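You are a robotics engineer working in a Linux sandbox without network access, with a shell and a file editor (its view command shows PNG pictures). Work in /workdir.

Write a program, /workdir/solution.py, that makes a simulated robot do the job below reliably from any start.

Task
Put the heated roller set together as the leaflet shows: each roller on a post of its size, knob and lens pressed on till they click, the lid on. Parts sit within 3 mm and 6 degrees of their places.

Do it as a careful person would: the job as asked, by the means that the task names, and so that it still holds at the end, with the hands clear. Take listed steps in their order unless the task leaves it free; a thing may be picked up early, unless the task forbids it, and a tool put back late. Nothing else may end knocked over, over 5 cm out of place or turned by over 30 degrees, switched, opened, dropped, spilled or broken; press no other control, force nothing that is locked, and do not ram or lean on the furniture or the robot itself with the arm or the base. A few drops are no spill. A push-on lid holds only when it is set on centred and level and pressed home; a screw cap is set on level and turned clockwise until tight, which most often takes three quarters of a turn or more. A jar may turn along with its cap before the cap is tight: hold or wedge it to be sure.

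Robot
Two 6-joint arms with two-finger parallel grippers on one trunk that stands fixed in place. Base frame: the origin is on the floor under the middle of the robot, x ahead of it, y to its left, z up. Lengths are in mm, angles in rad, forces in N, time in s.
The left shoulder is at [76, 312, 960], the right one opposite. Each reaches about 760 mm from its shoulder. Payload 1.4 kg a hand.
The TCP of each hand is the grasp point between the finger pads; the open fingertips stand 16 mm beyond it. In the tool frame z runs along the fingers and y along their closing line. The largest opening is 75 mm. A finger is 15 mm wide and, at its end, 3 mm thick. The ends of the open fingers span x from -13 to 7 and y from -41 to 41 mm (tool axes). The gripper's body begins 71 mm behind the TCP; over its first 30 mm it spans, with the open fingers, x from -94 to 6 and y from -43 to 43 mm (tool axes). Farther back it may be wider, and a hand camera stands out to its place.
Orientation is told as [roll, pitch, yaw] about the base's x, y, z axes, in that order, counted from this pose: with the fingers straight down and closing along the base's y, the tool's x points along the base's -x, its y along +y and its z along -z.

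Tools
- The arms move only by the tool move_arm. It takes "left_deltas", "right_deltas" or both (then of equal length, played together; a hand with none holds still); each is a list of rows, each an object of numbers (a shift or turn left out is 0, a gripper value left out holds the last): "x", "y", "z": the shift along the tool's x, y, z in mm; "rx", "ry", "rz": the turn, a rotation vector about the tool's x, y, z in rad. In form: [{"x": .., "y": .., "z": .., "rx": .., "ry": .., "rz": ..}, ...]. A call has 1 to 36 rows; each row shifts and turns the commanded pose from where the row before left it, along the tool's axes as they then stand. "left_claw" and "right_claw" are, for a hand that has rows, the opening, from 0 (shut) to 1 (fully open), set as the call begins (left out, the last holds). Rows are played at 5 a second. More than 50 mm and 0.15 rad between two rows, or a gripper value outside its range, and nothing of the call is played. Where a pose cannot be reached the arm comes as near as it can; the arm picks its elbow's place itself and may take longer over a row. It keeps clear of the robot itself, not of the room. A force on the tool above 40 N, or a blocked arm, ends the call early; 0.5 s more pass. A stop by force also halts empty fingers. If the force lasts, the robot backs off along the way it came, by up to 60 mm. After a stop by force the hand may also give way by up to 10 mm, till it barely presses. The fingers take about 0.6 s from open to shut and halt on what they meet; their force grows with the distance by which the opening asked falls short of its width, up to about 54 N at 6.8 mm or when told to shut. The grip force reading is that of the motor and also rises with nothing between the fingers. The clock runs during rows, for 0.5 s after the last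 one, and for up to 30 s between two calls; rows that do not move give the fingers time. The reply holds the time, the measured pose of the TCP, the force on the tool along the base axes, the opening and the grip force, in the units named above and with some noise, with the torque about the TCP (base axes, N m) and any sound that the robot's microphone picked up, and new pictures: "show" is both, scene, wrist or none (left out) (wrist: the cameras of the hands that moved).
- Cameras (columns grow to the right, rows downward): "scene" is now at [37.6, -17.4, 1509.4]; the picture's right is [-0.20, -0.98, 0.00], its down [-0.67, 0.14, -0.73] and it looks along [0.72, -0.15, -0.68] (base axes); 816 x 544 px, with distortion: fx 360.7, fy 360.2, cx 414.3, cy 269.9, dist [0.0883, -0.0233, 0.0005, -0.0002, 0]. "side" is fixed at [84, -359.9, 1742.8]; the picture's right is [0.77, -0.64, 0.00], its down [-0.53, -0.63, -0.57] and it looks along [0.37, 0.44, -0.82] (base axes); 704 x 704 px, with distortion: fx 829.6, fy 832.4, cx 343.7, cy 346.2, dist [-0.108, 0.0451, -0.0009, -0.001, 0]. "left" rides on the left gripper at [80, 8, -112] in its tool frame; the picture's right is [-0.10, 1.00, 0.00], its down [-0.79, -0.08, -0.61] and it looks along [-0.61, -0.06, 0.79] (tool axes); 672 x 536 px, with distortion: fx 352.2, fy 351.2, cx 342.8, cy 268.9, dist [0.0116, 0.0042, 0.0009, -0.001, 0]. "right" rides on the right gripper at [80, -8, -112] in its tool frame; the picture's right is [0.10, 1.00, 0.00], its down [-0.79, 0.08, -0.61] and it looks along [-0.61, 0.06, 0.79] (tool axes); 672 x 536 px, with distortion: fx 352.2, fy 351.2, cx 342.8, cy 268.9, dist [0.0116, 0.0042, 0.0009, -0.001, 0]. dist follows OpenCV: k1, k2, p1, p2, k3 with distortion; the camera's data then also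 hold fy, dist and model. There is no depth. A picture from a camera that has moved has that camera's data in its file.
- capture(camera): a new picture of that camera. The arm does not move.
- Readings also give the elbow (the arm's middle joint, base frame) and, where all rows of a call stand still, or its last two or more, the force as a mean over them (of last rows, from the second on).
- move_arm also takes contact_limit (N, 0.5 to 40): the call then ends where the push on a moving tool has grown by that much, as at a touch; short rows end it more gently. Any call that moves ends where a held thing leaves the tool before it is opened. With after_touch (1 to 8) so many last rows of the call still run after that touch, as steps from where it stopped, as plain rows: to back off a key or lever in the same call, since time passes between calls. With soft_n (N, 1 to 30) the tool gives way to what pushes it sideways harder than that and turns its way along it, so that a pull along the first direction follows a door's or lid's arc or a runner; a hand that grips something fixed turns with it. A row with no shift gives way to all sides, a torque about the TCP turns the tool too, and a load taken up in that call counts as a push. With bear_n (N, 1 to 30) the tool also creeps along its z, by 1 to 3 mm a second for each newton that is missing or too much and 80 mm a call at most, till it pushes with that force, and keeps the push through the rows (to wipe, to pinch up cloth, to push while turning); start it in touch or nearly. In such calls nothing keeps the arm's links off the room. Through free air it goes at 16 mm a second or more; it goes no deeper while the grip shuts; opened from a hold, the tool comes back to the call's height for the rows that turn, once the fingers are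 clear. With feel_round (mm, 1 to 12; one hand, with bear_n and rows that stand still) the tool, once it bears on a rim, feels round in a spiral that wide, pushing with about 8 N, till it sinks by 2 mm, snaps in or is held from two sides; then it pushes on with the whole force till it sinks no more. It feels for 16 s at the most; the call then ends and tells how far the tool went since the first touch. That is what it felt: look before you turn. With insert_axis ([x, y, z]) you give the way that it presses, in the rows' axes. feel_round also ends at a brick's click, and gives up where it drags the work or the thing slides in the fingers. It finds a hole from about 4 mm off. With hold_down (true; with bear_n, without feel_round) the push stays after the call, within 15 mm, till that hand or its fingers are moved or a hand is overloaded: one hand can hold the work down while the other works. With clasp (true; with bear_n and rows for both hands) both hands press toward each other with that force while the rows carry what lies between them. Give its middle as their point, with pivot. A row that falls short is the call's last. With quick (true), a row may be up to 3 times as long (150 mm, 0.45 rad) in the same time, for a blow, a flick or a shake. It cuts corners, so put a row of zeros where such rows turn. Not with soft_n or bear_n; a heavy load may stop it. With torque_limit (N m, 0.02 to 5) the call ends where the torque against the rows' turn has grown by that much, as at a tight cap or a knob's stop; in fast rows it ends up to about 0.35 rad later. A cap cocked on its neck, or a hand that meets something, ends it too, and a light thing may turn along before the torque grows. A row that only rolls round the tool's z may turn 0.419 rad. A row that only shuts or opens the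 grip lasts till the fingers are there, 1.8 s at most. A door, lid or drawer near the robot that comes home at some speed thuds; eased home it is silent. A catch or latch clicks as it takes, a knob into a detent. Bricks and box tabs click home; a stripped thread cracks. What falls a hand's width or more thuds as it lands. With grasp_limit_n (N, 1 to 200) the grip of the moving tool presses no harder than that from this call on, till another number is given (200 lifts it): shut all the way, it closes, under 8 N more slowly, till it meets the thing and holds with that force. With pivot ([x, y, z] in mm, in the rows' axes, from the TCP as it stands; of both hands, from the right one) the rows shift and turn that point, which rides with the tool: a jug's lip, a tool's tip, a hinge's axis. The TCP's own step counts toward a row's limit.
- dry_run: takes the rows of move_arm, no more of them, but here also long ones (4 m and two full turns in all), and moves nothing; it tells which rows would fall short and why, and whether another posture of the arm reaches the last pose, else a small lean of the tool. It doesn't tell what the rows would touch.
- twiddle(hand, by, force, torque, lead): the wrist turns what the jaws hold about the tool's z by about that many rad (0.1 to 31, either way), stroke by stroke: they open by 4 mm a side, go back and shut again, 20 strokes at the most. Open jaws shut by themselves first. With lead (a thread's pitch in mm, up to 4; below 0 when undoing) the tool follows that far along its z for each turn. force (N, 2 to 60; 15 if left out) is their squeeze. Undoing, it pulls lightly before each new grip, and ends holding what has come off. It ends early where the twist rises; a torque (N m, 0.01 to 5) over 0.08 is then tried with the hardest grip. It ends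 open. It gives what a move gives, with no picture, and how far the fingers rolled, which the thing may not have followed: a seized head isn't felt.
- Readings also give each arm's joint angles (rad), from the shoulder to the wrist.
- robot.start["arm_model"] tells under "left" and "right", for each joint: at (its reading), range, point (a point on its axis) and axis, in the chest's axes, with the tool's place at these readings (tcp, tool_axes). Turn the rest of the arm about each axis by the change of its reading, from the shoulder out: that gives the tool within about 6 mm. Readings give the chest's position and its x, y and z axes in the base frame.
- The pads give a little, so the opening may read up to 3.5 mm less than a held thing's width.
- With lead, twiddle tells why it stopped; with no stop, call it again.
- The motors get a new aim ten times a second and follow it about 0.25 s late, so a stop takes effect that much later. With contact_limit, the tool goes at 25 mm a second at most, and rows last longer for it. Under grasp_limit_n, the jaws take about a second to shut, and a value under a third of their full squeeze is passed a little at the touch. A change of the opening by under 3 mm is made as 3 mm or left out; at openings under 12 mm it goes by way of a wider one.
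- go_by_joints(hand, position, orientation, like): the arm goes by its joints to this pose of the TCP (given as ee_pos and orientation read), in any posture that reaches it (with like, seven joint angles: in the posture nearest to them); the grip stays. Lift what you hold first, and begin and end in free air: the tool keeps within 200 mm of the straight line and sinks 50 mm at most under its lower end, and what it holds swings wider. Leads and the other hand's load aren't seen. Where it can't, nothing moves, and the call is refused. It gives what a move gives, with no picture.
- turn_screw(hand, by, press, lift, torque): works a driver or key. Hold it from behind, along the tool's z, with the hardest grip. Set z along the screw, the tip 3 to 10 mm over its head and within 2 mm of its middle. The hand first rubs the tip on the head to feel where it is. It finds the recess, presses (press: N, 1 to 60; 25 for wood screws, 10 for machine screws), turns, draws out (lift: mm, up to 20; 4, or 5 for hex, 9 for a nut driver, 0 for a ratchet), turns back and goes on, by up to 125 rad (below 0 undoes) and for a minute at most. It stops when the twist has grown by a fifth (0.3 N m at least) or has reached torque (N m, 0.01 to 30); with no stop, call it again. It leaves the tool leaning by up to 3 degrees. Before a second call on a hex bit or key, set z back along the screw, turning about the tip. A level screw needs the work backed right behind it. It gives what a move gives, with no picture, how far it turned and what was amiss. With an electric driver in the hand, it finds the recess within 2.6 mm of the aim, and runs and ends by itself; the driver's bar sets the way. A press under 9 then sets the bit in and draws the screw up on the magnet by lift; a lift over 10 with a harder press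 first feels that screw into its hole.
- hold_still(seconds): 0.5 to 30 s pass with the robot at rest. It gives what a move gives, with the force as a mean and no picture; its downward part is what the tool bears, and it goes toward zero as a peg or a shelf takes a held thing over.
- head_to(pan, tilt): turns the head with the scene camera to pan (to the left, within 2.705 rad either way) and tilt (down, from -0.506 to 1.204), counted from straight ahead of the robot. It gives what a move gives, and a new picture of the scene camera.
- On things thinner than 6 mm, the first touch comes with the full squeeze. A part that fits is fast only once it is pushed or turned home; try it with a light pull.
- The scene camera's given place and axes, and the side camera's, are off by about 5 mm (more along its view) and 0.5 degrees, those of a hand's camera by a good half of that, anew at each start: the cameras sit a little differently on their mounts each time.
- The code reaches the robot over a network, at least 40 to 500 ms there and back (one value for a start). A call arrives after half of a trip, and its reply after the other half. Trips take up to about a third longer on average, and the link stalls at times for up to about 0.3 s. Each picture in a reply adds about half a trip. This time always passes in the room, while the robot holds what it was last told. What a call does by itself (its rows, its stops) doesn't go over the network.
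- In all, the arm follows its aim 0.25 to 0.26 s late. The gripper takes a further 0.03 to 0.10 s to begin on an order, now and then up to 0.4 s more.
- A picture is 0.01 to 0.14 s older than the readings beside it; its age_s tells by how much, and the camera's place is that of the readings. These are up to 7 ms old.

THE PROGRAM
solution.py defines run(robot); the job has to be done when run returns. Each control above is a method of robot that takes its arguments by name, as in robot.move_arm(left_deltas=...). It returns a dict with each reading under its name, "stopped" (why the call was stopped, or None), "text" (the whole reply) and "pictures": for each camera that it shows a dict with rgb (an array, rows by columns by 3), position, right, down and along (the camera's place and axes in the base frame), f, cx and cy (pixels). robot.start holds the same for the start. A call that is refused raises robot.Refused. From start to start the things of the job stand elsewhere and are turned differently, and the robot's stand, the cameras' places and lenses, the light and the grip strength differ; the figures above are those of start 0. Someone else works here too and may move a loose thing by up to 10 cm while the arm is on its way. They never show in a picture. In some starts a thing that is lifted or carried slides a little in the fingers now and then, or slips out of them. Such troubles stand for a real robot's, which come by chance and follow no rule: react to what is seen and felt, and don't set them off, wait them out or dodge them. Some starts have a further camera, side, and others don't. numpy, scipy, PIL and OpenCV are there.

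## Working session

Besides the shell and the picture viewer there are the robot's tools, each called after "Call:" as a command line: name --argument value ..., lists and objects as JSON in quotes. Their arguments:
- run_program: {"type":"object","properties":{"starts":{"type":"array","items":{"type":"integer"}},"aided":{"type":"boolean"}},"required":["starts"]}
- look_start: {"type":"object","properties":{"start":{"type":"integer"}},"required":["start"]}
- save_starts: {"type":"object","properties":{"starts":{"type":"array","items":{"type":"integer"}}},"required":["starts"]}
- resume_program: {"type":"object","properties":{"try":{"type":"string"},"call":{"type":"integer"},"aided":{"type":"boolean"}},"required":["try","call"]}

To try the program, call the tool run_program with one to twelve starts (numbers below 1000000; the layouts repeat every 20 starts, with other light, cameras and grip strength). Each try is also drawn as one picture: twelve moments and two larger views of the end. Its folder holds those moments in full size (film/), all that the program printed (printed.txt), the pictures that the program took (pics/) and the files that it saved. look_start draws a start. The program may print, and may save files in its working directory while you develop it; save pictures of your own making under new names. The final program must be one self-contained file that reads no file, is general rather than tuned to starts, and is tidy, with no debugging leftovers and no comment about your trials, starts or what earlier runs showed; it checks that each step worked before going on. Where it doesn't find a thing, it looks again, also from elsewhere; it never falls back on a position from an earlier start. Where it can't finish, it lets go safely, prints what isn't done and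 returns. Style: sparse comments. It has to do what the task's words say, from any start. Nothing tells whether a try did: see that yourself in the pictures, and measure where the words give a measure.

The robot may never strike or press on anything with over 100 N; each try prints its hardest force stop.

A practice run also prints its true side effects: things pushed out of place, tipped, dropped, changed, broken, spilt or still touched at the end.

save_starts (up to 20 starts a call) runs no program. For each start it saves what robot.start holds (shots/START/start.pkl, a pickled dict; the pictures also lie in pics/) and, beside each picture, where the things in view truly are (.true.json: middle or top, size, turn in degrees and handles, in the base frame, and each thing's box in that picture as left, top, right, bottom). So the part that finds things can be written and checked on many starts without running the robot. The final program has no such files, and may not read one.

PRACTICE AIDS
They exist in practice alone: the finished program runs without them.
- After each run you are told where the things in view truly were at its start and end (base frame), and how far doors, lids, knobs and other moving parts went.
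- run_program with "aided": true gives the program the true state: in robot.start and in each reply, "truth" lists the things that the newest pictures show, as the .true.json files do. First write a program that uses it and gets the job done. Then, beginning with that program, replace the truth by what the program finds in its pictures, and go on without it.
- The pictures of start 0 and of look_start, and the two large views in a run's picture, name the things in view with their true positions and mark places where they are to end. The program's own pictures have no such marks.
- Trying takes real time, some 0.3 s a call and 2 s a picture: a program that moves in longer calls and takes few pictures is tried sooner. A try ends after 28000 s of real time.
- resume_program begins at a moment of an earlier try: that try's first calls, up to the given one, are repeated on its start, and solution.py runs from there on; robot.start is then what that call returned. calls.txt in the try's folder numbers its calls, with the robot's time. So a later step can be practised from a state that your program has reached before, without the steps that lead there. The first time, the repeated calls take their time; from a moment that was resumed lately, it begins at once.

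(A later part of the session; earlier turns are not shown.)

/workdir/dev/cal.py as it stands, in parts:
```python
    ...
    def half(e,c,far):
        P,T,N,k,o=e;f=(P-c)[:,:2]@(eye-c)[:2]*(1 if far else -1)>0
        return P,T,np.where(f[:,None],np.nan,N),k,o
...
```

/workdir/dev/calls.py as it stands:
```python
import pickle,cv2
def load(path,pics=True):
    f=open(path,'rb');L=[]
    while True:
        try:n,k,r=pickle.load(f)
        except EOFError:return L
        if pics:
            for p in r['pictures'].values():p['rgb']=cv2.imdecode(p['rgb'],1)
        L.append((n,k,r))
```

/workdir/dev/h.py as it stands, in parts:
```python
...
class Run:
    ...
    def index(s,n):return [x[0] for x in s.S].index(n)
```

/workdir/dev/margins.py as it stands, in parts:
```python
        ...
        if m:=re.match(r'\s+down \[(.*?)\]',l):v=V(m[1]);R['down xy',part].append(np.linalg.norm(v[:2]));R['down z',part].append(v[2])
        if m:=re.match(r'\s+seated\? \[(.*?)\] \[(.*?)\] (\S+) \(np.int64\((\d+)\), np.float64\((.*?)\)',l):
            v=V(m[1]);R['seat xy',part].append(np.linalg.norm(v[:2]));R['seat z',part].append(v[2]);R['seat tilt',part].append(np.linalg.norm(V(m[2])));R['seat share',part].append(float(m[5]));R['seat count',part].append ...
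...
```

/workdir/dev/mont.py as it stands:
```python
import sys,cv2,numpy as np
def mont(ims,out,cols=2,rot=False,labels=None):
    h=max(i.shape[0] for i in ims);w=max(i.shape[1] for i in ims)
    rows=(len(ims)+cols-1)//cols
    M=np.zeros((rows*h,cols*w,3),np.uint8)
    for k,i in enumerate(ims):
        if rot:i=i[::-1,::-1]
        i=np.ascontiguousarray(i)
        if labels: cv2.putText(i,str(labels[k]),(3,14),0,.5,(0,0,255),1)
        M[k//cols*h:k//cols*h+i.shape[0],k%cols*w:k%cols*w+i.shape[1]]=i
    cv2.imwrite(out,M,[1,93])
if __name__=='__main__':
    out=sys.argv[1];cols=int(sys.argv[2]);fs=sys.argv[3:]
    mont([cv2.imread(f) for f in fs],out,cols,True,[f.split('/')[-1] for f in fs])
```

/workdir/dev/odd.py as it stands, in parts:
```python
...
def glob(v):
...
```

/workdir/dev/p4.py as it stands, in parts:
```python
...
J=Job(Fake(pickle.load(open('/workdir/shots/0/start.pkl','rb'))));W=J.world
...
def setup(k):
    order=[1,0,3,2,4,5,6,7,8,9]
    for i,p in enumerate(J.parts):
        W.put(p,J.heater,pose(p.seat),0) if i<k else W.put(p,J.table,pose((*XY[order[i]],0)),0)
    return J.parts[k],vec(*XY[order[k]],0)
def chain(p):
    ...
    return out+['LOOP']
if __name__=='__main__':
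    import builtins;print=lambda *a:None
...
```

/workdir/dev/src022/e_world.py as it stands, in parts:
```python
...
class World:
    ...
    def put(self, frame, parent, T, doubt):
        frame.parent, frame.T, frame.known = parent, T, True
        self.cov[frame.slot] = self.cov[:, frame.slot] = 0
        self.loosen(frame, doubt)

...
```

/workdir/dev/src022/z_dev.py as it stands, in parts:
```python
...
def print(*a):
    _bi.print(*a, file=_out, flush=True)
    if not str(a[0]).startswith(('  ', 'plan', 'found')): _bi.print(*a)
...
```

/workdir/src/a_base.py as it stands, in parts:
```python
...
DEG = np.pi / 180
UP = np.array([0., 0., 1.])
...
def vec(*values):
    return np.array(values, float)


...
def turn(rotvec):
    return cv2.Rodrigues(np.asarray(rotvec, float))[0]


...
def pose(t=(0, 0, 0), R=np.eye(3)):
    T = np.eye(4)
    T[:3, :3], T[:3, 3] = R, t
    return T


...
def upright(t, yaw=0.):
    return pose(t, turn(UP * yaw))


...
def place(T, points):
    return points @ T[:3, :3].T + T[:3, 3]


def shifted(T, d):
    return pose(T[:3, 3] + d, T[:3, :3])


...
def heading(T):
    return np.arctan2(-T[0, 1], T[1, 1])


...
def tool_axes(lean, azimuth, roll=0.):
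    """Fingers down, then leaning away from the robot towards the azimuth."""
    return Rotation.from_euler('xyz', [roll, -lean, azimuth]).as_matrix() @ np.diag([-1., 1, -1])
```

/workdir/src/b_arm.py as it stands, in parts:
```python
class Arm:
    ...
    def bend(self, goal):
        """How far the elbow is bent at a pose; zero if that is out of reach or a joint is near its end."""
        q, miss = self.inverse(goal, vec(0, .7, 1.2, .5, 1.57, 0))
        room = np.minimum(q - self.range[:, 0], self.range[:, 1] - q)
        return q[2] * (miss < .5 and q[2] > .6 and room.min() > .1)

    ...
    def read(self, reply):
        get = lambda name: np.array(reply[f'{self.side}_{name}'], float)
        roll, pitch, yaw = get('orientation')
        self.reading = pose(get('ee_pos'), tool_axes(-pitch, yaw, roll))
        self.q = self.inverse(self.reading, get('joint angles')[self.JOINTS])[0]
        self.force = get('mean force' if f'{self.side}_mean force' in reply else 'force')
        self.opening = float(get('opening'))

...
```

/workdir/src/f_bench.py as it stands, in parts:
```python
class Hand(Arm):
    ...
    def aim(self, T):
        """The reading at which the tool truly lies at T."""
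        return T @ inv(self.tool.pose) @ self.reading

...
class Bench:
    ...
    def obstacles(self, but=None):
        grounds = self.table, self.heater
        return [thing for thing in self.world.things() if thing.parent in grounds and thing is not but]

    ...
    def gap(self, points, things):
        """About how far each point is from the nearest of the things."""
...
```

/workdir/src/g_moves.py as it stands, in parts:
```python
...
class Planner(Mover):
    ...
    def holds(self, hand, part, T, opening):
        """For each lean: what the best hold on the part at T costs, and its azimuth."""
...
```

View /workdir/v/a.jpg

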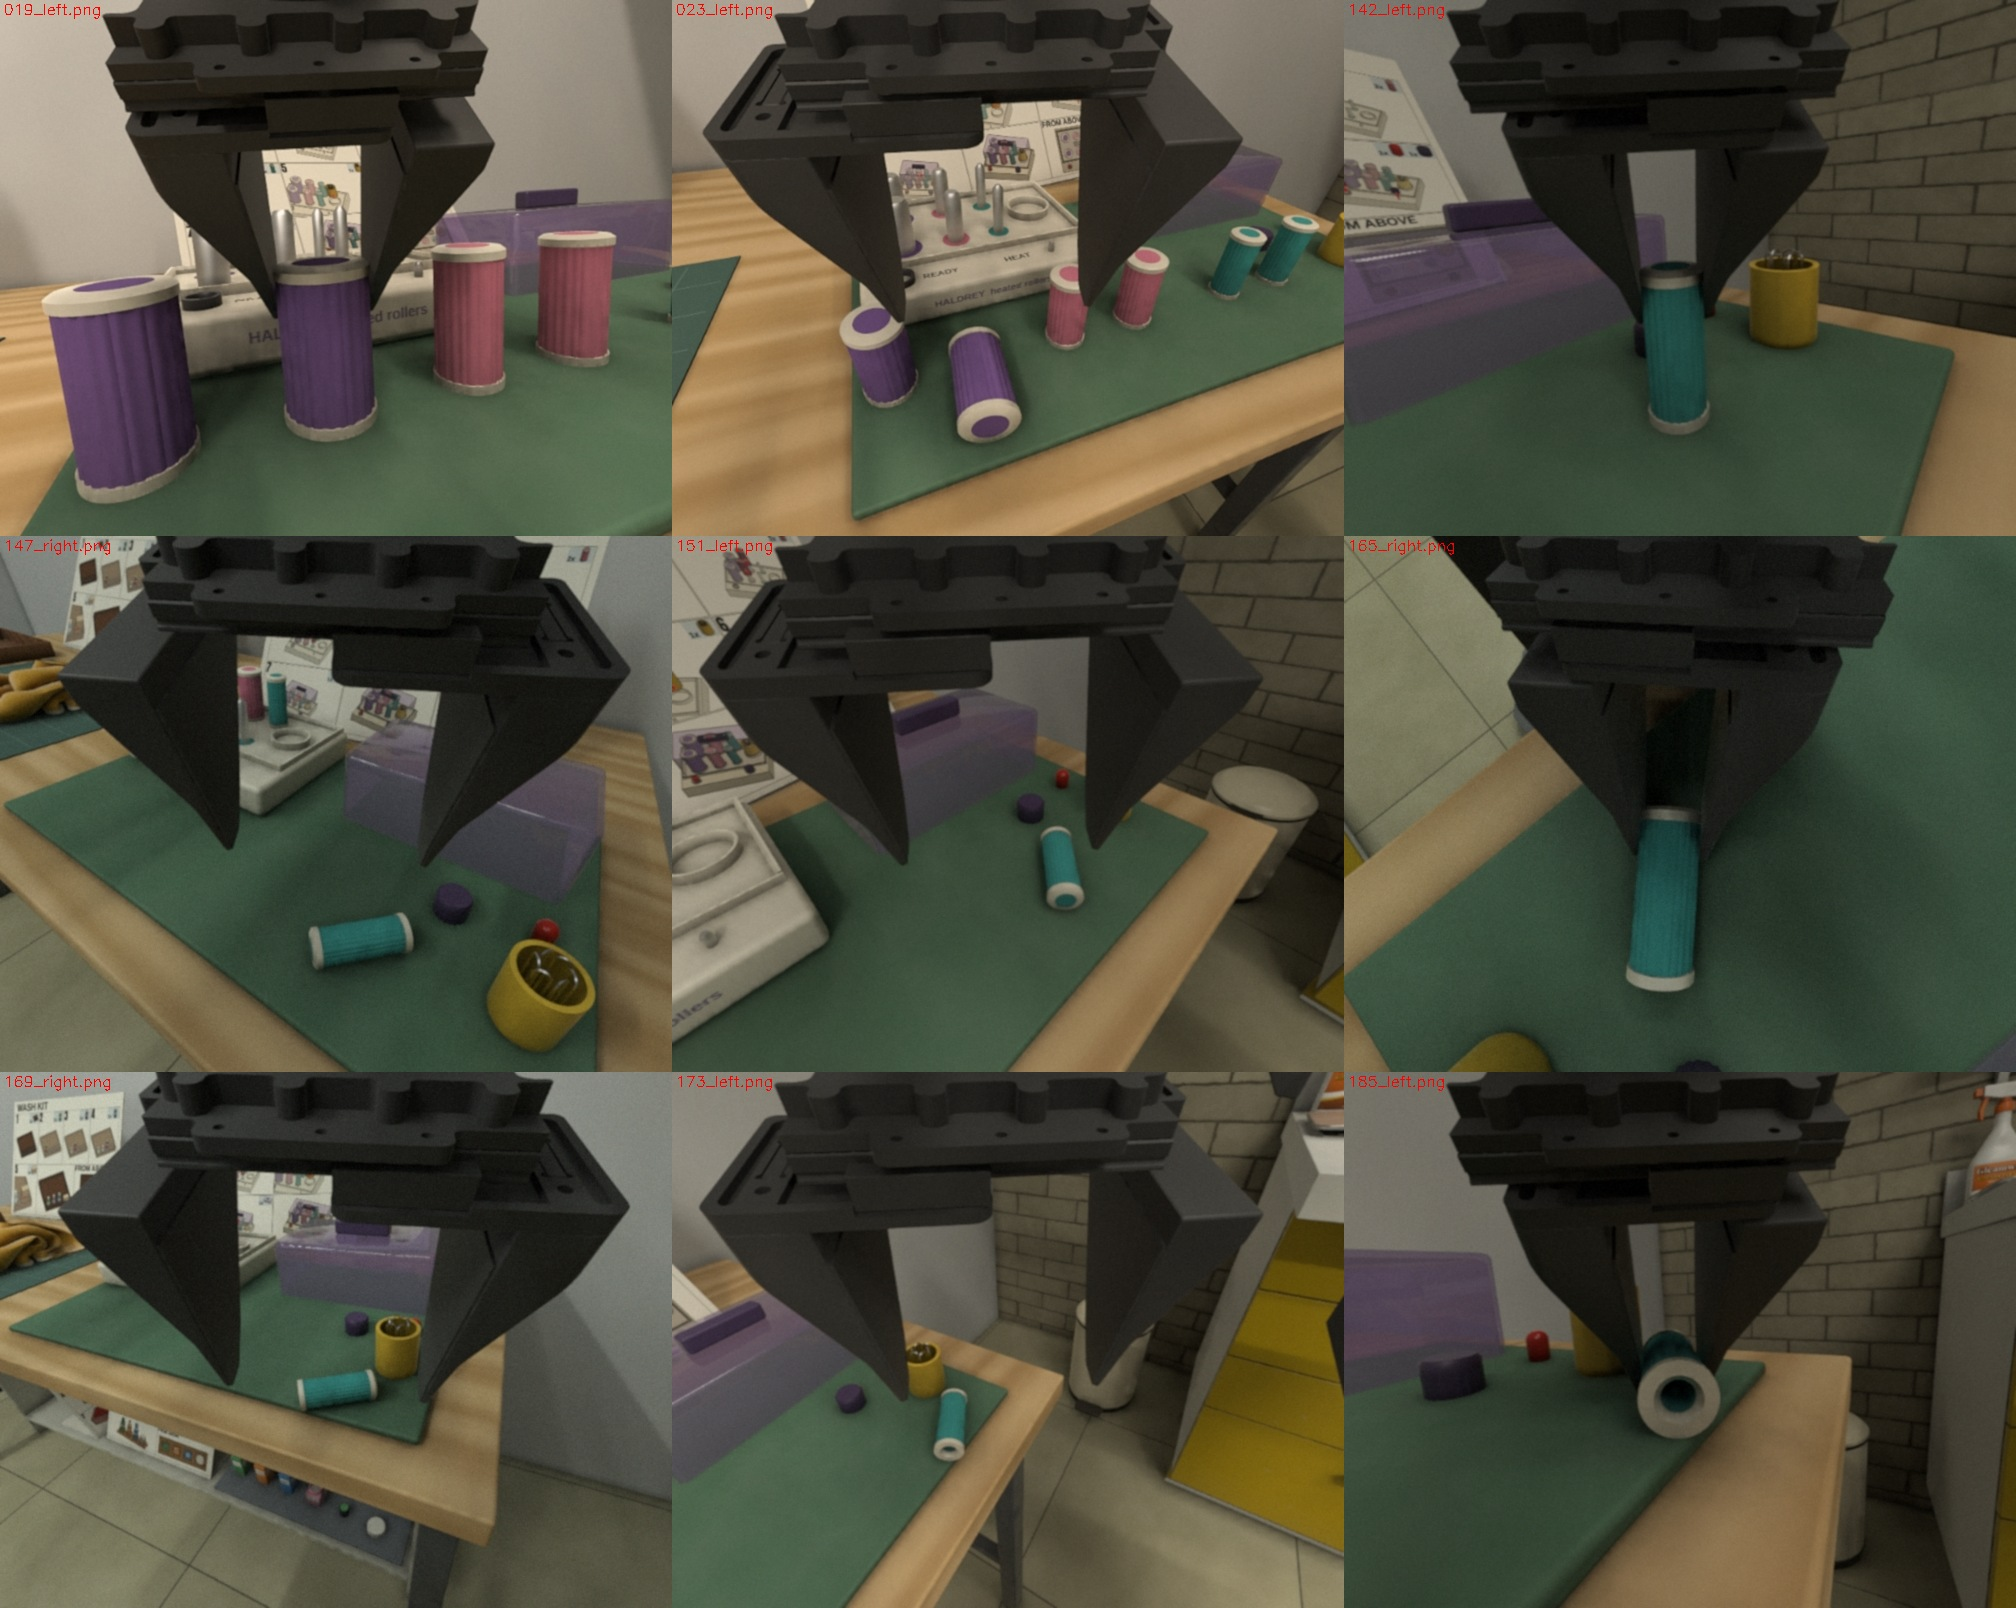

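```bash
cd /workdir; cat dev/off.py; cat > dev/p5.py <<'E'
"""coverage of the planner for realistic landings: p5.py seed n kinds"""
exec(open('p4.py').read().split("if __name__")[0])
import builtins;print=lambda *a:None
AZ=[-13,-4,-28,-28,-38,-42,-48,13,-10]
def land(g,k):
    p,o=setup(k)
    while 1:
        az=AZ[k]+g.normal(0,8);mode=g.random()
        if k<7 and mode<.65:
            yaw=az+180+g.normal(0,12);c=o+turn(UP*yaw*DEG)@(g.uniform(5,45),g.normal(0,12),0)
        else:
            yaw=g.uniform(-180,180);s=g.uniform(0,1)**2*(mode>.65);c=o+s*(vec(*place(J.heater.pose,p.seat)[:2],0)-o)+np.r_[g.normal(0,25,2),0]-turn(UP*az*DEG)@(15,0,0)
        W.put(p,J.table,upright(c,yaw*DEG)@p.on_side,0)
        if c[0]>425 and J.gap(place(p.pose,p.skin),J.obstacles(p)).min()>0:return p,c,yaw
if __name__=='__main__':
    g=np.random.default_rng(int(sys.argv[1]));ks=eval(sys.argv[3])
    for n in range(int(sys.argv[2])):
        k=int(g.choice(ks));p,c,yaw=land(g,k)
        gaps={t.name:J.gap(place(p.pose,p.skin),[t]).min() for t in J.obstacles(p)}
        near=sorted(gaps,key=gaps.get)[:2]
        t=time.time();builtins.print(k,c[:2].round(),round((yaw+180)%360-180),[(a,round(gaps[a])) for a in near],chain(p),round(time.time()-t),flush=True)
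E
cd dev; (OMP_NUM_THREADS=1 timeout 550 python3 p5.py 1 60 'range(7)' > /tmp/p5a.txt 2>&1 &); OMP_NUM_THREADS=1 timeout 550 python3 p5.py 2 60 '[7,8]' > /tmp/p5b.txt 2>&1; sleep 5; cat /tmp/p5a.txt /tmp/p5b.txt | sed 's/np.int64//g'
```

```text
import sys,os,pickle,glob,time
sys.path.insert(0,'/workdir/dev')
from mont import mont
from calls import load
for f in sorted(glob.glob('/workdir/src/[a-y]_*.py')):exec(compile(open(f).read(),f,'exec'))
np.set_printoptions(precision=1,suppress=True,linewidth=200)
class Fake:
    def __init__(s,start):s.start=start
def draw(B,v,rgb,S=2,rot=False):
    im=cv2.resize(rgb[:,:,::-1],None,fx=S,fy=S,interpolation=cv2.INTER_CUBIC)
    sk=B.unseen(v);e=Edges(v,[t for t in B.world.things() if t not in sk],sk)
    if len(e.points):
        o,s=v.seek(e,np.full(len(e.points),2.5))
        for u,oo,ss in zip(e.pixels,o,s):cv2.circle(im,tuple(((u+.5)*S-.5).round().astype(int).tolist()),1,(0,255,0) if ss>.1 and abs(oo)<1.2 else (0,0,255),-1)
    return im
def seen(B):return ' '.join(f'{t.name[:3]}{t.name[-1:]}:{c}/{s:.1f}' for t,(c,s) in B.world.seen.items())
plan medium roller left 12.4 [-75.  -37.1  85. ] (array([467. , 309.2, 763.5]), -95)
plan medium roller left 7.2 [ 60.  -95.   -3.7] False
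3 [486. 125.] 143 [('heater', 34), ('large roller', 60)] ['l-75', 'l60'] 18
plan medium roller left 12.3 [-75.  -27.9  70. ] (array([475.1, 307.4, 763.5]), -110)
plan medium roller left 7.5 [  60.  -110.    -3.7] False
3 [497. 122.] 152 [('heater', 22), ('large roller', 60)] ['l-75', 'l60'] 20
plan small roller left 13.9 [132.  -70.8 -99. ] (array([484.2, 278.9, 760.5]), -99)
plan small roller left 7.4 [ 60. -99.   2.] False
5 [519. -50.] -71 [('knob', 52), ('heater', 60)] ['l132', 'l60'] 22
plan medium roller left 12.4 [-75.  -34.2  70. ] (array([475.1, 307.4, 763.5]), -110)
plan medium roller left 7.5 [  60.  -110.    -3.7] False
3 [481. 115.] 146 [('heater', 38), ('large roller', 60)] ['l-75', 'l60'] 22
0 [510. 204.] 15 [('heater', 9), ('large roller', 16)] ['FAIL', [(0), (0)]] 5
plan pin cup right 12.2 [-48.  -35.6  59.3] (array([477.8, 225.7, 767. ]), -121)
plan pin cup left 7.7 [  60.  -120.7   24. ] False
6 [ 474. -186.] 144 [('lens', 51), ('knob', 53)] ['r-48', 'l60'] 27
2 [484.  83.] 150 [('medium roller', 11), ('heater', 35)] ['FAIL', [(0), (0)]] 5
0 [480. 199.] 150 [('large roller', 25), ('medium roller', 32)] ['FAIL', [(0), (0)]] 5
6 [567.  11.] 66 [('heater', 10), ('lid', 25)] ['FAIL', [(0), (0)]] 10
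plan small roller right 10.4 [ 60.  121.1  36.4] (array([509.3,   7.9, 748. ]), -11)
plan small roller left 3.1 [ 36.  -35.1  -8. ] False
5 [483. -69.] 121 [('knob', 54), ('heater', 60)] ['r60', 'l36'] 8
2 [479.  82.] 153 [('medium roller', 13), ('heater', 40)] ['FAIL', [(0), (0)]] 5
plan medium roller left 12.3 [-75.  -23.6  70. ] (array([475.1, 307.4, 763.5]), -110)
plan medium roller left 7.5 [  60.  -110.    -3.7] False
3 [477. 152.] 156 [('heater', 42), ('large roller', 60)] ['l-75', 'l60'] 19
plan pin cup left 12.2 [132.  -27.8 -99. ] (array([483.5, 274.1, 767. ]), -99)
plan pin cup left 7.5 [ 60. -99.  24.] False
6 [550. -66.] -28 [('lid', 25), ('knob', 37)] ['l132', 'l60'] 22
plan large roller left 12.1 [-75.   64.3 -84. ] (array([482.6, 216.7, 767. ]), 96)
plan large roller left 7.0 [60.  96.  -8.7] False
1 [505. 246.] -116 [('heater', 19), ('large roller', 60)] ['l-75', 'l60'] 16
plan medium roller left 12.6 [-75.  -45.6  70. ] (array([475.1, 307.4, 763.5]), -110)
plan medium roller left 7.5 [  60.  -110.    -3.7] False
3 [476. 141.] 134 [('heater', 45), ('large roller', 60)] ['l-75', 'l60'] 17
plan medium roller right 11.2 [ 52.  162.   37.6] (array([509.3,  22.9, 748. ]), -10)
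plan medium roller left 3.5 [ 48.  -33.7  -2.4] False
2 [480.  94.] 162 [('medium roller', 2), ('heater', 40)] ['r52', 'l48'] 5
plan large roller left 11.1 [-75.    1.4  70. ] (array([475.1, 307.4, 767. ]), -110)
plan large roller left 7.0 [  60.  -110.    -8.7] False
1 [486. 267.] -179 [('heater', 36), ('large roller', 60)] ['l-75', 'l60'] 16
plan medium roller left 12.2 [-75.  -25.7  70. ] (array([475.1, 307.4, 763.5]), -110)
plan medium roller left 7.5 [  60.  -110.    -3.7] False
3 [469. 132.] 154 [('heater', 50), ('large roller', 60)] ['l-75', 'l60'] 18
plan small roller right 18.6 [105.   68.3 140.6] (array([503.6, -42. , 760.5]), 141)
plan small roller right 11.0 [ 60.  140.6  36.4] (array([509.3,   7.9, 748. ]), -11)
plan small roller left 3.7 [ 52.  -35.1  -6.3] False
4 [510. -17.] 68 [('small roller', 40), ('heater', 49)] ['r105', 'r60', 'l52'] 36
plan small roller right 10.6 [ 60.  149.   36.4] (array([509.3,   7.9, 748. ]), -11)
plan small roller left 3.1 [ 36.  -35.1  -8. ] False
5 [474. -80.] 149 [('knob', 54), ('heater', 60)] ['r60', 'l36'] 8
plan pin cup right 7.8 [ 60.  121.5  34.8] False
6 [ 498. -175.] 121 [('lens', 32), ('knob', 34)] ['r60'] 7
plan small roller left 13.5 [-60.  -24.8  70. ] (array([475.1, 307.4, 760.5]), -110)
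plan small roller left 7.6 [  60. -110.    2.] False
5 [494. -93.] 155 [('knob', 30), ('heater', 60)] ['l-60', 'l60'] 22
plan pin cup right 7.6 [60.  96.9 34.8] False
6 [ 489. -169.] 97 [('knob', 36), ('lens', 47)] ['r60'] 3
plan large roller left 11.0 [-75.   -3.1  70. ] (array([475.1, 307.4, 767. ]), -110)
plan large roller left 7.0 [  60.  -110.    -8.7] False
1 [460. 251.] 177 [('heater', 60), ('large roller', 60)] ['l-75', 'l60'] 17
plan large roller left 12.6 [-75.  -12.8  57.3] (array([481.3, 214.3, 767. ]), -123)
plan large roller left 7.7 [  52.  -122.7   -7.8] False
0 [483. 190.] 167 [('medium roller', 31), ('large roller', 32)] ['l-75', 'l52'] 12
plan pin cup right 7.6 [ 60.  111.7  34.8] False
6 [ 493. -154.] 112 [('knob', 29), ('lens', 45)] ['r60'] 9
plan medium roller left 12.3 [-75. -17.  70.] (array([475.1, 307.4, 763.5]), -110)
plan medium roller left 7.5 [  60.  -110.    -3.7] False
3 [501. 131.] 163 [('heater', 19), ('large roller', 60)] ['l-75', 'l60'] 21
plan small roller right 16.8 [132.   38.  119.6] (array([ 494.8, -109.4,  760.5]), 120)
plan small roller right 10.1 [ 60.  119.6  36.4] (array([509.3,   7.9, 748. ]), -11)
plan small roller left 3.1 [ 36.  -35.1  -8. ] False
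5 [570.  17.] 38 [('heater', 5), ('lid', 31)] ['r132', 'r60', 'l36'] 34
plan pin cup right 8.1 [ 60.  139.9  34.8] False
6 [ 484. -182.] 140 [('lens', 43), ('knob', 45)] ['r60'] 7
plan small roller right 10.3 [ 60.  127.1  36.4] (array([509.3,   7.9, 748. ]), -11)
plan small roller left 3.1 [ 36.  -35.1  -8. ] False
5 [491. -66.] 127 [('knob', 52), ('heater', 60)] ['r60', 'l36'] 8
plan medium roller left 12.8 [-60.   -7.4  70. ] (array([475.1, 307.4, 763.5]), -110)
plan medium roller left 7.4 [  60.  -110.    -2.4] False
2 [467.  60.] 173 [('medium roller', 32), ('heater', 54)] ['l-60', 'l60'] 19
plan pin cup right 7.9 [ 60.  128.5  34.8] False
6 [ 490. -172.] 128 [('knob', 38), ('lens', 40)] ['r60'] 7
plan large roller left 19.5 [-60.  -19.2 -92.7] (array([462.9, 156.5, 767. ]), 87)
plan large roller left 12.9 [-75.  -92.7  57.3] (array([481.3, 214.3, 767. ]), -123)
plan large roller left 7.7 [  52.  -122.7   -7.8] False
0 [472. 202.] 161 [('large roller', 25), ('medium roller', 39)] ['l-60', 'l-75', 'l52'] 17
plan pin cup right 7.9 [ 60.  124.6  34.8] False
6 [ 491. -190.] 125 [('lens', 36), ('knob', 48)] ['r60'] 7
plan medium roller right 12.0 [ 56.  163.3  37.6] (array([509.3,  22.9, 748. ]), -10)
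plan medium roller left 3.5 [ 48.  -33.7  -2.4] False
2 [499.  70.] 163 [('medium roller', 18), ('heater', 21)] ['r56', 'l48'] 5
plan medium roller left 12.3 [-75.  -24.8  85. ] (array([467. , 309.2, 763.5]), -95)
plan medium roller left 7.2 [ 60.  -95.   -3.7] False
3 [486. 103.] 155 [('heater', 33), ('large roller', 60)] ['l-75', 'l60'] 18
plan medium roller left 12.6 [-75.  -44.6  70. ] (array([475.1, 307.4, 763.5]), -110)
plan medium roller left 7.5 [  60.  -110.    -3.7] False
3 [483. 145.] 135 [('heater', 38), ('large roller', 60)] ['l-75', 'l60'] 21
plan small roller right 11.3 [ 60.  132.6  36.4] (array([509.3,   7.9, 748. ]), -11)
plan small roller left 3.7 [ 52.  -35.1  -6.3] False
4 [498. -31.] 133 [('small roller', 28), ('heater', 60)] ['r60', 'l52'] 8
plan knob right 12.1 [-48.   33.1  59.3] (array([468.9, 210.6, 760.7]), -121)
plan knob left 7.9 [  60.  -120.7  -23.1] False
8 [574. -58.] -147 [('lid', 16), ('heater', 60)] ['r-48', 'l60'] 47
plan lens right 19.4 [132.   56.7  74.3] (array([461.7, 193.5, 754.8]), 74)
plan lens left 11.9 [52.  74.3 -6.4] (array([509.3, 262.9, 748. ]), -6)
plan lens left 4.4 [20.  -6.4 -8.8] False
7 [ 541. -213.] 57 [('knob', 52), ('lid', 55)] ['r132', 'l52', 'l20'] 45
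plan knob right 12.1 [-48.  -11.7  59.3] (array([468.9, 210.6, 760.7]), -121)
plan knob left 7.9 [  60.  -120.7  -23.1] False
8 [ 541. -161.] 168 [('lid', 52), ('heater', 60)] ['r-48', 'l60'] 42
plan knob right 8.3 [ 60.  140.8  39.6] False
8 [ 513. -120.] 141 [('heater', 60), ('large roller', 60)] ['r60'] 13
plan lens right 19.2 [-48.   37.6  59.3] (array([469.3, 211.2, 754.8]), -121)
plan lens left 12.1 [  52.  -120.7   -6.4] (array([509.3, 262.9, 748. ]), -6)
plan lens left 4.4 [20.  -6.4 -8.8] False
7 [ 551. -173.] -142 [('knob', 9), ('lid', 41)] ['r-48', 'l52', 'l20'] 40
plan lens right 19.3 [132.  -33.6  74.3] (array([461.7, 193.5, 754.8]), 74)
plan lens left 11.9 [52.  74.3 -6.4] (array([509.3, 262.9, 748. ]), -6)
plan lens left 4.4 [20.  -6.4 -8.8] False
7 [ 571. -233.] -34 [('lid', 33), ('heater', 60)] ['r132', 'l52', 'l20'] 36
plan lens right 21.4 [-48.  -61.4  59.3] (array([469.3, 211.2, 754.8]), -121)
plan lens left 12.1 [  52.  -120.7   -6.4] (array([509.3, 262.9, 748. ]), -6)
plan lens left 4.4 [20.  -6.4 -8.8] False
7 [ 534. -180.] 119 [('knob', 22), ('lid', 59)] ['r-48', 'l52', 'l20'] 38
plan lens right 18.6 [-48.   36.3  59.3] (array([469.3, 211.2, 754.8]), -121)
plan lens left 12.1 [  52.  -120.7   -6.4] (array([509.3, 262.9, 748. ]), -6)
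plan lens left 4.4 [20.  -6.4 -8.8] False
7 [ 574. -238.] -144 [('lid', 31), ('heater', 60)] ['r-48', 'l52', 'l20'] 41
plan lens right 18.5 [-48.   -9.5  59.3] (array([469.3, 211.2, 754.8]), -121)
plan lens left 12.1 [  52.  -120.7   -6.4] (array([509.3, 262.9, 748. ]), -6)
plan lens left 4.4 [20.  -6.4 -8.8] False
7 [ 556. -213.] 171 [('lid', 38), ('knob', 53)] ['r-48', 'l52', 'l20'] 37
plan knob right 12.3 [-48.   65.2  59.3] (array([468.9, 210.6, 760.7]), -121)
plan knob left 7.9 [  60.  -120.7  -23.1] False
8 [ 493. -138.] -115 [('heater', 60), ('large roller', 60)] ['r-48', 'l60'] 46
plan knob right 12.6 [132.   -4.1  74.3] (array([461.9, 194.3, 760.7]), 74)
plan knob left 7.7 [ 60.   74.3 -23.1] False
8 [541. -97.] -4 [('lid', 54), ('heater', 60)] ['r132', 'l60'] 41
plan knob right 12.5 [132.   42.2  74.3] (array([461.9, 194.3, 760.7]), 74)
plan knob left 7.7 [ 60.   74.3 -23.1] False
8 [ 507. -160.] 42 [('heater', 60), ('large roller', 60)] ['r132', 'l60'] 39
7 [ 571. -207.] -73 [('lid', 26), ('knob', 47)] ['FAIL', [(0), (0)]] 12
8 [ 567. -108.] 118 [('lid', 22), ('heater', 60)] ['FAIL', [(0), (0)]] 15
plan lens right 19.5 [132.  -39.7  74.3] (array([461.7, 193.5, 754.8]), 74)
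plan lens left 11.9 [52.  74.3 -6.4] (array([509.3, 262.9, 748. ]), -6)
plan lens left 4.4 [20.  -6.4 -8.8] False
7 [ 544. -205.] -40 [('knob', 42), ('lid', 51)] ['r132', 'l52', 'l20'] 40
```

```bash
cd /workdir; python3 - <<'E'
import json,glob
f=glob.glob('shots/0/**/*.true.json',recursive=True)
seen=set()
for x in f:
    j=json.load(open(x))
    for t in (j if isinstance(j,list) else j.get('things',j)):
        if t['name'] not in seen: seen.add(t['name']);print({k:v for k,v in t.items() if k not in('box',)})
E
grep -h 'press\|down\|dipped' runs/029_start4[23]/log.txt | cut -c1-150 | sed -n '14,45p'
```

```text
{'name': 'large roller', 'centre': [503.0, 257.0, 779.0], 'size': [38.0, 38.0, 63.0], 'yaw': 180.0, 'tilt': 0, 'foot_top_z': [748.0, 811.0]}
{'name': 'medium roller', 'centre': [503.0, 119.0, 779.0], 'size': [31.0, 31.0, 63.0], 'yaw': 180.0, 'tilt': 0, 'foot_top_z': [748.0, 811.0]}
{'name': 'small roller', 'centre': [503.0, -45.0, 779.0], 'size': [25.0, 25.0, 63.0], 'yaw': 180.0, 'tilt': 0, 'foot_top_z': [748.0, 811.0]}
{'name': 'pin cup', 'centre': [503.0, -197.0, 774.0], 'size': [38.0, 38.0, 53.0], 'yaw': 180.0, 'tilt': 0, 'foot_top_z': [748.0, 801.0]}
{'name': 'roller lid', 'centre': [661.0, -110.0, 793.0], 'size': [200.0, 114.0, 90.0], 'yaw': -90.0, 'tilt': 0, 'foot_top_z': [748.0, 838.0]}
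{'name': 'heat knob', 'centre': [553.0, -140.0, 757.0], 'size': [26.0, 26.0, 18.0], 'yaw': 180.0, 'tilt': 0, 'foot_top_z': [748.0, 766.0]}
{'name': 'lamp lens', 'centre': [563.0, -200.0, 758.0], 'size': [14.0, 14.0, 20.0], 'yaw': 180.0, 'tilt': 0, 'foot_top_z': [748.0, 767.0]}
{'name': 'hair towel', 'centre': [576.0, 576.0, 763.0], 'corners': [[682.0, 479.0, 748.0], [667.0, 660.0, 745.0], [465.0, 712.0, 745.0], [480.0, 556.0, 754.0]], 'top_z': 810.0, 'own_corners': [[556.0, 567.0, 745.0], [682.0, 479.0, 748.0], [667.0, 660.0, 745.0], [465.0, 712.0, 745.0]], 'lies_open': 0.33}
    down [-0.1  0.7 -2.6] [-0.5 -0.3] [ 0.9 -1.3  6.5]
    down [-0.5  0.1 -0.6] [ 0.1 -0.1] [-1.8 -0.7  3.7]
    dipped [ 0.8 -0.3 -7.3]
    down [ 2.2 -0.4  1.3] [-0.7  0.1] [-0.1 -0.7  5.5]
plan press left 20.0 -6.417461356124404
    press 5 [-1.2  0.5  3.6] False [0.4 0.2 1.3]
    press 17 [-1.5 -0.1 15.6] False [-2.5  0.4 -3.1]
    press 20 [-2.2 -0.1 19.1] False [-0.6 -0.1 -3.8]
    press 20 [-5.6  0.6 18.4] False [ 1.  -1.2 -3.3]
    press 22 [-0.8 -1.8 22.2] True [ 0.2  2.9 -4.3]
    dipped [ 0.4 -0.2 -7.2]
    down [ 0.  -1.  -0.1] [ 0.1 -0. ] [-2.5  0.6  6.2]
plan press left 24.0 -21.040479166568407
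    press 5 [ 0.2 -0.5  3.2] False [-1.5  0.8 -1. ]
    press 17 [-1.9  0.4 16.1] True [-3.7  1.  -6. ]
    down [-2.5 -0.8 -2.6] [0.  0.1] [0.7 1.6 6.4]
    dipped [ -2.7   0.9 -13.2]
    dipped [ -1.4   0.3 -14.5]
    down [-0.9 -1.  -2.1] [0.2 0. ] [-1.3  0.6  3.3]
    dipped [ 2.5 -0.1 -3.7]
    down [-1.2  0.2 -1.9] [ 0.3 -0.2] [-2.3  0.2  5.3]
    dipped [ -1.    0.3 -12.5]
    down [-0.5 -0.5 -0.3] [-0.1 -0.2] [ 0.8 -0.1  4.8]
    dipped [ 0.1  0.7 -7.5]
    down [-1.  -0.3 -0.7] [ 0.5 -0.1] [-2.8  0.4  4.6]
    dipped [ 1.6 -0.  -5.5]
    down [-1.6  0.5 -2. ] [ 0.1 -0.2] [ 1.7 -0.6  5. ]
    dipped [ -1.4   0.5 -10.5]
    down [-1.  -0.1 -1.2] [ 0.3 -0.3] [-2.5  0.5  4.5]
    dipped [ -1.3  -0.1 -11.9]
    down [-1.2  0.7 -0.4] [ 0.  -0.2] [ 0.2 -0.2  4.9]
    dipped [ 1.5 -0.8 -3.6]
```

```bash
cd /workdir; grep -rhoE '"name": "(green work board|roller heater)"[^}]*' shots/*/ --include=*.true.json | cut -c1-220 | sort | uniq -c | sort -rn | head -4; grep -rhoE '"name": "[^"]*"' shots/*/ --include=*.true.json | sort | uniq -c
```

```text
      1 "name": "roller heater", "centre": [638.0, 160.0, 791.0], "size": [220.0, 168.0, 86.0], "yaw": -90.0, "tilt": 0, "foot_top_z": [748.0, 834.0], "box": [641, 322, 688, 395]
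      1 "name": "roller heater", "centre": [638.0, 160.0, 791.0], "size": [220.0, 168.0, 86.0], "yaw": -90.0, "tilt": 0, "foot_top_z": [748.0, 834.0], "box": [636, 376, 689, 448]
      1 "name": "roller heater", "centre": [638.0, 160.0, 791.0], "size": [220.0, 168.0, 86.0], "yaw": -90.0, "tilt": 0, "foot_top_z": [748.0, 834.0], "box": [625, 352, 688, 438]
      1 "name": "roller heater", "centre": [638.0, 160.0, 791.0], "size": [220.0, 168.0, 86.0], "yaw": -90.0, "tilt": 0, "foot_top_z": [748.0, 834.0], "box": [625, 347, 688, 434]
     32 "name": "green work board"
     48 "name": "hair towel"
     80 "name": "heat knob"
     80 "name": "lamp lens"
    160 "name": "large roller"
    160 "name": "medium roller"
     80 "name": "pin cup"
     32 "name": "roller heater"
     80 "name": "roller lid"
    160 "name": "small roller"
```

```bash
cd /workdir; grep -rhoE '"name": "green work board"[^}]*' shots/*/ --include=*.true.json | cut -c1-160 | head -1; grep -h '^plan.*array' runs/02[269]*/log.txt | awk '{print $2,$3}' | sort | uniq -c; grep -h -A14 'slipped' runs/026_start6/log.txt | grep -v ' try ' | tail -60 | cut -c1-200
```

```text
"name": "green work board", "centre": [575.0, 25.0, 744.0], "size": [520.0, 300.0, 8.0], "yaw": -90.0, "tilt": 0, "foot_top_z": [740.0, 748.0], "box": [194, 261
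      1 knob right
      1 lens left
     27 lens right
     22 lid right
      3 medium roller
      2 pin cup
      4 small roller
    look #255 r [ 19.9 -14.9  -4.    0.8   4.5   4.4] [-0.6 -1.1 -0.5] hea:16/0.9 med:2/1.0 pin:65/1.0 len:11/1.0 kno:34/1.0 lid:137/0.9
    look #258 l [-3.8 -7.4 -3.5  2.5 -2.4  6.7] [ 0.3  0.5 -2.8] sma:63/1.0 pin:21/1.0 len:19/0.9 kno:27/1.0 lid:48/1.0
plan small roller left 3.5 [ 48.  -41.8  -9.3] False
    look #260 l [ -5.3 -11.4  -4.3   3.1  -2.2   7. ] [ 0.5 -2.  -3.5] sma:85/1.0 pin:54/1.0 len:21/1.0 kno:28/1.0 lid:199/0.9
    look #262 l [ -5.5 -11.7  -4.4   3.3  -2.2   6.9] [ 0.5 -2.3 -3.6] sma:80/1.0 pin:58/1.0 len:21/1.0 kno:22/1.0 lid:185/0.9
    align [-0.5 -0.8 -0.6] None
    grasp miss [ 0.6 -0.3  1.3]
    opening 23.1
    look #265 l [ -5.6 -11.5  -4.6   3.3  -2.2   6.9] [ 0.6 -2.  -3.9] sma:75/1.0 pin:55/1.0 len:20/0.9 kno:22/1.0 lid:154/0.9
    look #267 l [ -4.7 -12.2  -7.    3.6  -1.9   6.5] [-0.5 -2.  -4.4] lar:53/0.6 lar:49/0.7 med:40/0.9 med:60/0.9 sma:32/1.0 sma:75/0.9 lid:85/0.9 | err [-1.4 -0.1 -0.2] tilt 1/1.0
    look #270 l [-5.5 -8.7 -6.6  3.4 -2.   6.3] [-0.7  1.5 -4.3] hea:9/0.9 lar:23/0.3 lar:66/0.7 med:13/0.8 med:78/0.9 sma:24/1.0 sma:74/0.8 lid:89/0.9 | err [-1.4  0.8 -0.4] tilt 0/0.3
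    align [ 0.9  3.7 -0.3] None
--
Trying again: the pin cup has slipped out.
    look #293 r [ 18.1 -12.7  -6.    0.5   4.3   4.9] [-2.9  0.5 -1.8] hea:21/1.0 lar:12/0.9 med:11/1.0 sma:7/1.0 len:21/0.7 kno:32/0.8 lid:73/0.9
    look #295 r [21.2  1.4 -7.5 -1.9  3.4  5.5] [-1.6  2.2 -1.7] pin:59/1.0 len:13/1.0 kno:14/0.9 lid:76/1.0
plan pin cup left 5.0 [ 60.  -50.   22.5] False
    look #298 l [ -3.  -11.8  -3.8   3.3  -1.9   6.9] [ 3.8  1.2 -3. ] pin:64/1.0 len:17/0.8 kno:21/0.9 lid:131/0.7
    look #300 l [ -3.5 -15.7  -3.9   4.   -1.8   7.1] [ 3.2 -2.5 -2.9] pin:106/0.9 len:18/0.9 kno:55/0.6 lid:99/0.6
    align [-4.8 -4.1 -0. ] None
    look #302 l [ -3.6 -14.8  -4.2   3.9  -1.9   7.1] [ 3.4 -1.6 -3.3] pin:106/0.9 len:20/0.8 kno:54/0.6 lid:105/0.7
    align [1.3 0.2 1.2] None
    grasp miss [-0.3  0.2 -0.7]
    opening 36.2
    look #305 l [ -4.4 -12.7  -3.2   4.2  -1.9   7.4] [ 3.1  0.7 -2.5] pin:95/1.0 len:16/0.8 kno:69/0.6 lid:92/0.8
    look #307 l [  2.3 -10.  -11.7   4.1   0.4   5.9] [-0.3 -0.2 -3.8] lar:1/1.0 lar:25/0.9 med:26/0.9 med:92/1.0 sma:38/0.9 sma:102/0.8 pin:94/1.0 lid:59/0.7 | err [-0.   0.9  0.1] tilt 3/3.4
    look #309 l [  1.5 -10.4 -11.9   4.1   0.2   5.8] [-0.1 -0.3 -4.1] lar:1/0.0 lar:12/1.0 med:32/1.0 med:98/1.0 sma:36/1.0 sma:110/0.9 pin:94/1.0 lid:60/0.8 | err [-0.8  0.8  0.1] tilt 0/0.3
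--
Trying again: the lens has slipped out.
    look #329 r [ 18.7 -13.6  -4.6   0.3   4.5   4.8] [-2.9  0.5 -0.1] lar:1/1.0 lar:3/1.0 med:4/1.0 med:16/1.0 sma:24/0.9 pin:3/1.0 kno:35/0.9 lid:116/0.9
    look #331 r [21.2 -1.3 -9.3 -2.2  3.8  5.4] [-2.9  0.4 -2.8] kno:32/1.0 lid:94/1.0
--
Trying again: the knob has slipped out.
    look #441 r [ 23.  -14.5  -5.7   0.5   4.3   4.9] [-3.6 -1.8 -7.6] hea:18/0.9 lar:13/1.0 med:4/1.0 len:11/0.7 lid:84/1.0
    look #443 r [26.2  1.  -9.5 -1.9  3.3  5.6] [-3.4 -0.2 -9.1] kno:36/0.7 lid:128/0.9
plan knob left 4.4 [ 48.  -47.1 -24.8] False
     notice knob [0. 0. 0.]
    look #446 l [ -3.7 -15.1  -6.1   3.7  -1.6   6.8] [ 1.2  0.1 -2.8] kno:61/0.3 lid:165/0.9
Trying again: the knob is not where it was.
    look #449 r [ 24.6 -13.3  -5.5   0.4   3.6   4.7] [-2.5 -2.  -7.7] hea:18/0.9 len:10/0.9 lid:69/1.0
    look #452 l [ -0.6 -13.3  -4.3   2.7  -2.4   7.1] [ 0.2 -1.8 -1.2] pin:8/1.0 kno:24/0.6 lid:128/0.9
plan knob right 4.7 [52.  19.3 38.7] False
    look #455 r [ 23.9 -15.3  -7.5   0.9   4.3   4.3] [-2.9 -2.1 -6.9] hea:5/1.0 lar:16/0.9 med:9/0.9 med:18/0.9 sma:9/0.8 sma:34/0.8 pin:26/0.9 kno:57/0.4 lid:214/0.9
    look #457 r [ 23.  -17.5  -7.9   1.2   4.5   4.1] [-3.  -3.3 -6.9] hea:7/0.9 lar:14/1.0 med:5/1.0 med:16/1.0 sma:3/0.7 sma:31/0.8 pin:29/1.0 len:4/0.8 kno:63/0.4 lid:134/0.8
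    align [ 1.9 -0.5  2. ] None
--
Trying again: the lid has slipped out.
    look #812 r [ 23.8 -13.7  -3.5   0.5   4.7   4.4] [-1.2  2.4 -7.8] lar:2/0.5 lar:12/0.9 med:12/1.0 med:16/1.0 sma:51/0.8 pin:13/1.0
    look #814 r [27.6  0.9 -7.9 -2.   3.7  5.2] [-2.   2.9 -9.1] hea:10/0.8 pin:8/1.0 len:4/0.5 lid:272/0.9
plan lid right 8.4 [ 52.    0.8 -18.9] (array([538.1, -91.1, 751.9]), -19)
    look #816 r [ 20.  -21.9   0.9   1.7   4.2   2. ] [-3.6  0.3 -8.9] lid:278/0.7
    look #818 r [ 21.  -23.8   0.9   2.    4.3   2.1] [-1.4 -1.  -7.8] lid:264/0.6
    align [ 2.6 -2.7 -5.7] 0.6
    look #820 r [ 20.7 -23.8   1.    2.    4.3   2.2] [-1.8 -1.1 -7.7] lid:262/0.6
    align [ 1.1 -0.7 -0.7] 0.2
    grasp miss [-0.5 -0.4 -1.9]
    opening 69.5
    look #825 r [ 18.9 -23.8  -0.5   2.    4.2   2.3] [-3.5 -1.  -9.2] lid:249/0.7
    look #827 r [ 10.6 -24.8   8.3   2.9   2.4   0.4] [-2.8  0.6 -8.6] pin:12/0.8 lid:249/0.9 | err [ 1.6  0.2 -2.1] tilt 4/3.3
    down [ 0.6 -0.1 -3. ] [0.1 0.2] [-1.2 -1.6  2.1]
```

```bash
cd /workdir/dev; sed -i 's/order=\[1,0,3,2,4,5,6,7,8,9\]/order=range(10)/' p4.py; sed -i 's/^AZ=.*/AZ=[-4,-13,-22,-28,-38,-42,-48,13,-10]/' p5.py; cat > p6.py <<'E'
"""which kinds of hold exist for landings"""
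exec(open('p5.py').read().split("if __name__")[0].replace('''exec(open('p4.py').read().split("if __name__")[0])''','') if 0 else open('p4.py').read().split("if __name__")[0])
src=open('p5.py').read();exec(src[src.index('import builtins'):src.rindex("if __name__")])
def ok(h,p,goal,o):
    return min(h.bend(h.aim(shifted(goal,UP*z))) for z in (0,50))>0 and J.gaps(h,goal,o,p).min()>0
def kinds(p):
    T=p.pose;r={}
    r['reg']=any(np.isfinite(J.holds(h,p,T,p.wide)[:,0]).any() for h in J.hands)
    if r['reg']:return r
    depth=19-p.half[0]
    def any_(across,alongs,o,tilts=(0,15,30,45,58,-15,-30)):
        for h in J.hands:
            for f in (0,np.pi):
                for t in tilts:
                    for a in alongs:
                        R=tool_axes(t*DEG,heading(T)+across+f)
                        if ok(h,p,pose(place(T,UP*p.height*a)-R[:,2]*max(depth,2),R),o):return f'{h.side[0]}{t}'
        return '-'
    r['tilts']=any_(0,[.5],p.wide)
    r['narrow']=any_(0,[.5],p.width+9)
    r['along']=any_(0,[.2,.8] if p.height>30 else [.5],p.width+9)
    r['end']=any_(np.pi/2,[.5],min(p.height+12,75))
    r['skew']=any_(.4,[.5],p.width+20)+any_(-.4,[.5],p.width+20)
    return r
g=np.random.default_rng(int(sys.argv[1]));ks=eval(sys.argv[3]);N=np.zeros((9,2),int);t0=time.time()
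while time.time()-t0<int(sys.argv[2]):
    k=int(g.choice(ks));p,c,yaw=land(g,k);r=kinds(p);N[k]+=1,not r['reg']
    if not r['reg']:
        gaps={t.name:J.gap(place(p.pose,p.skin),[t]).min() for t in J.obstacles(p)};near=sorted(gaps,key=gaps.get)[:2]
        builtins.print(k,c[:2].round(),round((yaw+180)%360-180),[(a[:3],round(gaps[a])) for a in near],*[f'{a}:{b}' for a,b in list(r.items())[1:]],flush=True)
builtins.print(N.T)
E
(OMP_NUM_THREADS=1 python3 p6.py 1 400 'range(7)' > /tmp/p5a.txt 2>&1 &); OMP_NUM_THREADS=1 python3 p6.py 2 400 '[7,8]' > /tmp/p5b.txt 2>&1; sleep 15; cat /tmp/p5a.txt /tmp/p5b.txt
```

```text
6 [567.  11.] 66 [('hea', 10), ('lid', 25)] tilts:- narrow:r45 along:r30 end:- skew:-r45
0 [500. 236.] -156 [('lar', 10), ('hea', 18)] tilts:- narrow:- along:- end:l0 skew:l0-
3 [524. 102.] -84 [('hea', 11), ('lar', 60)] tilts:- narrow:l15 along:l0 end:l15 skew:--
0 [486. 235.] -169 [('lar', 14), ('hea', 33)] tilts:- narrow:- along:l45 end:l0 skew:--
4 [538.  31.] -61 [('hea', 14), ('lid', 47)] tilts:- narrow:l30 along:l15 end:l30 skew:l30r45
3 [528.  43.] 131 [('hea', 12), ('lid', 58)] tilts:- narrow:l15 along:l15 end:l30 skew:l45-
0 [486. 240.] 173 [('lar', 14), ('hea', 34)] tilts:- narrow:l45 along:l30 end:l15 skew:-l30
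2 [484.  97.] -180 [('med', 12), ('hea', 39)] tilts:- narrow:- along:l30 end:l0 skew:-l30
4 [584.  22.] -165 [('hea', 8), ('lid', 25)] tilts:- narrow:l45 along:l30 end:- skew:r45-
4 [579.  23.] 161 [('hea', 7), ('lid', 12)] tilts:- narrow:- along:- end:- skew:--
6 [564.  17.] -99 [('hea', 5), ('lid', 26)] tilts:- narrow:- along:- end:- skew:-r45
2 [495. 104.] -173 [('med', 19), ('hea', 26)] tilts:- narrow:l45 along:l30 end:l0 skew:--
2 [490.  93.] 30 [('med', 9), ('hea', 30)] tilts:- narrow:- along:l0 end:l0 skew:l0-
0 [481. 237.] -162 [('lar', 17), ('hea', 37)] tilts:- narrow:l45 along:l30 end:l0 skew:l-15l45
4 [478. -52.] 59 [('sma', 22), ('hea', 60)] tilts:- narrow:r15 along:r0 end:l30 skew:l30r15
0 [491. 229.] 179 [('lar', 6), ('hea', 31)] tilts:- narrow:- along:l45 end:l0 skew:--
[[71 67 69 68 65 76 81  0  0]
 [ 5  0  3  2  4  0  2  0  0]]
7 [ 571. -207.] -73 [('lid', 26), ('kno', 47)] tilts:- narrow:r0 along:r0 end:r15 skew:r45r-15
8 [ 567. -108.] 118 [('lid', 22), ('hea', 60)] tilts:l45 narrow:l45 along:l45 end:r30 skew:l45-
7 [535. 248.] -138 [('hea', 7), ('lar', 60)] tilts:- narrow:l45 along:l45 end:l45 skew:-l30
8 [ 560. -140.] -95 [('lid', 31), ('hea', 60)] tilts:- narrow:r0 along:r0 end:r15 skew:-r30
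8 [ 571. -131.] -115 [('lid', 18), ('hea', 60)] tilts:- narrow:r45 along:r45 end:r30 skew:-r45
7 [ 579. -171.] -125 [('lid', 15), ('kno', 19)] tilts:- narrow:r45 along:r45 end:r45 skew:-r45
7 [ 582. -218.] -68 [('lid', 18), ('hea', 60)] tilts:- narrow:- along:- end:r30 skew:-r-15
8 [ 570. -147.] 101 [('lid', 20), ('hea', 60)] tilts:- narrow:- along:- end:r30 skew:r-15-
8 [539.  51.] 89 [('hea', 2), ('lar', 60)] tilts:- narrow:- along:- end:l30 skew:--
7 [ 558. -168.] 131 [('kno', 6), ('lid', 35)] tilts:- narrow:r15 along:r15 end:- skew:-r0
8 [592.  -1.] -69 [('lid', 5), ('hea', 38)] tilts:- narrow:- along:- end:- skew:l45-
8 [ 586. -130.] -87 [('lid', 5), ('hea', 60)] tilts:- narrow:- along:- end:r45 skew:--
8 [ 576. -136.] 74 [('lid', 14), ('hea', 60)] tilts:- narrow:- along:- end:r30 skew:--
8 [ 553. -140.] -73 [('lid', 37), ('hea', 60)] tilts:- narrow:- along:- end:r15 skew:l45r0
7 [ 586. -193.] 49 [('lid', 10), ('kno', 42)] tilts:- narrow:r45 along:r45 end:- skew:-r45
8 [558.  -4.] 85 [('lid', 34), ('hea', 44)] tilts:- narrow:r45 along:r45 end:l30 skew:l30r30
7 [ 575. -185.] 102 [('lid', 21), ('kno', 28)] tilts:- narrow:- along:- end:r30 skew:r-15r-30
7 [ 583. -225.] 145 [('lid', 18), ('hea', 60)] tilts:r45 narrow:r30 along:r30 end:r30 skew:r45-
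7 [ 536. -154.] 97 [('kno', 1), ('hea', 60)] tilts:- narrow:- along:- end:r45 skew:-r45
8 [ 553. -116.] -70 [('lid', 37), ('hea', 60)] tilts:l45 narrow:l45 along:l45 end:r15 skew:l45r0
8 [581.  26.] 14 [('hea', 10), ('lid', 30)] tilts:- narrow:l45 along:l45 end:- skew:--
7 [ 576. -148.] 105 [('kno', 3), ('lid', 19)] tilts:- narrow:- along:- end:- skew:--
8 [553. -87.] -96 [('lid', 38), ('hea', 60)] tilts:- narrow:r-15 along:r-15 end:l45 skew:l45r30
8 [ 560. -147.] -85 [('lid', 31), ('hea', 60)] tilts:- narrow:r0 along:r0 end:r15 skew:r30r45
[[  0   0   0   0   0   0   0 119 116]
 [  0   0   0   0   0   0   0  10  14]]
```

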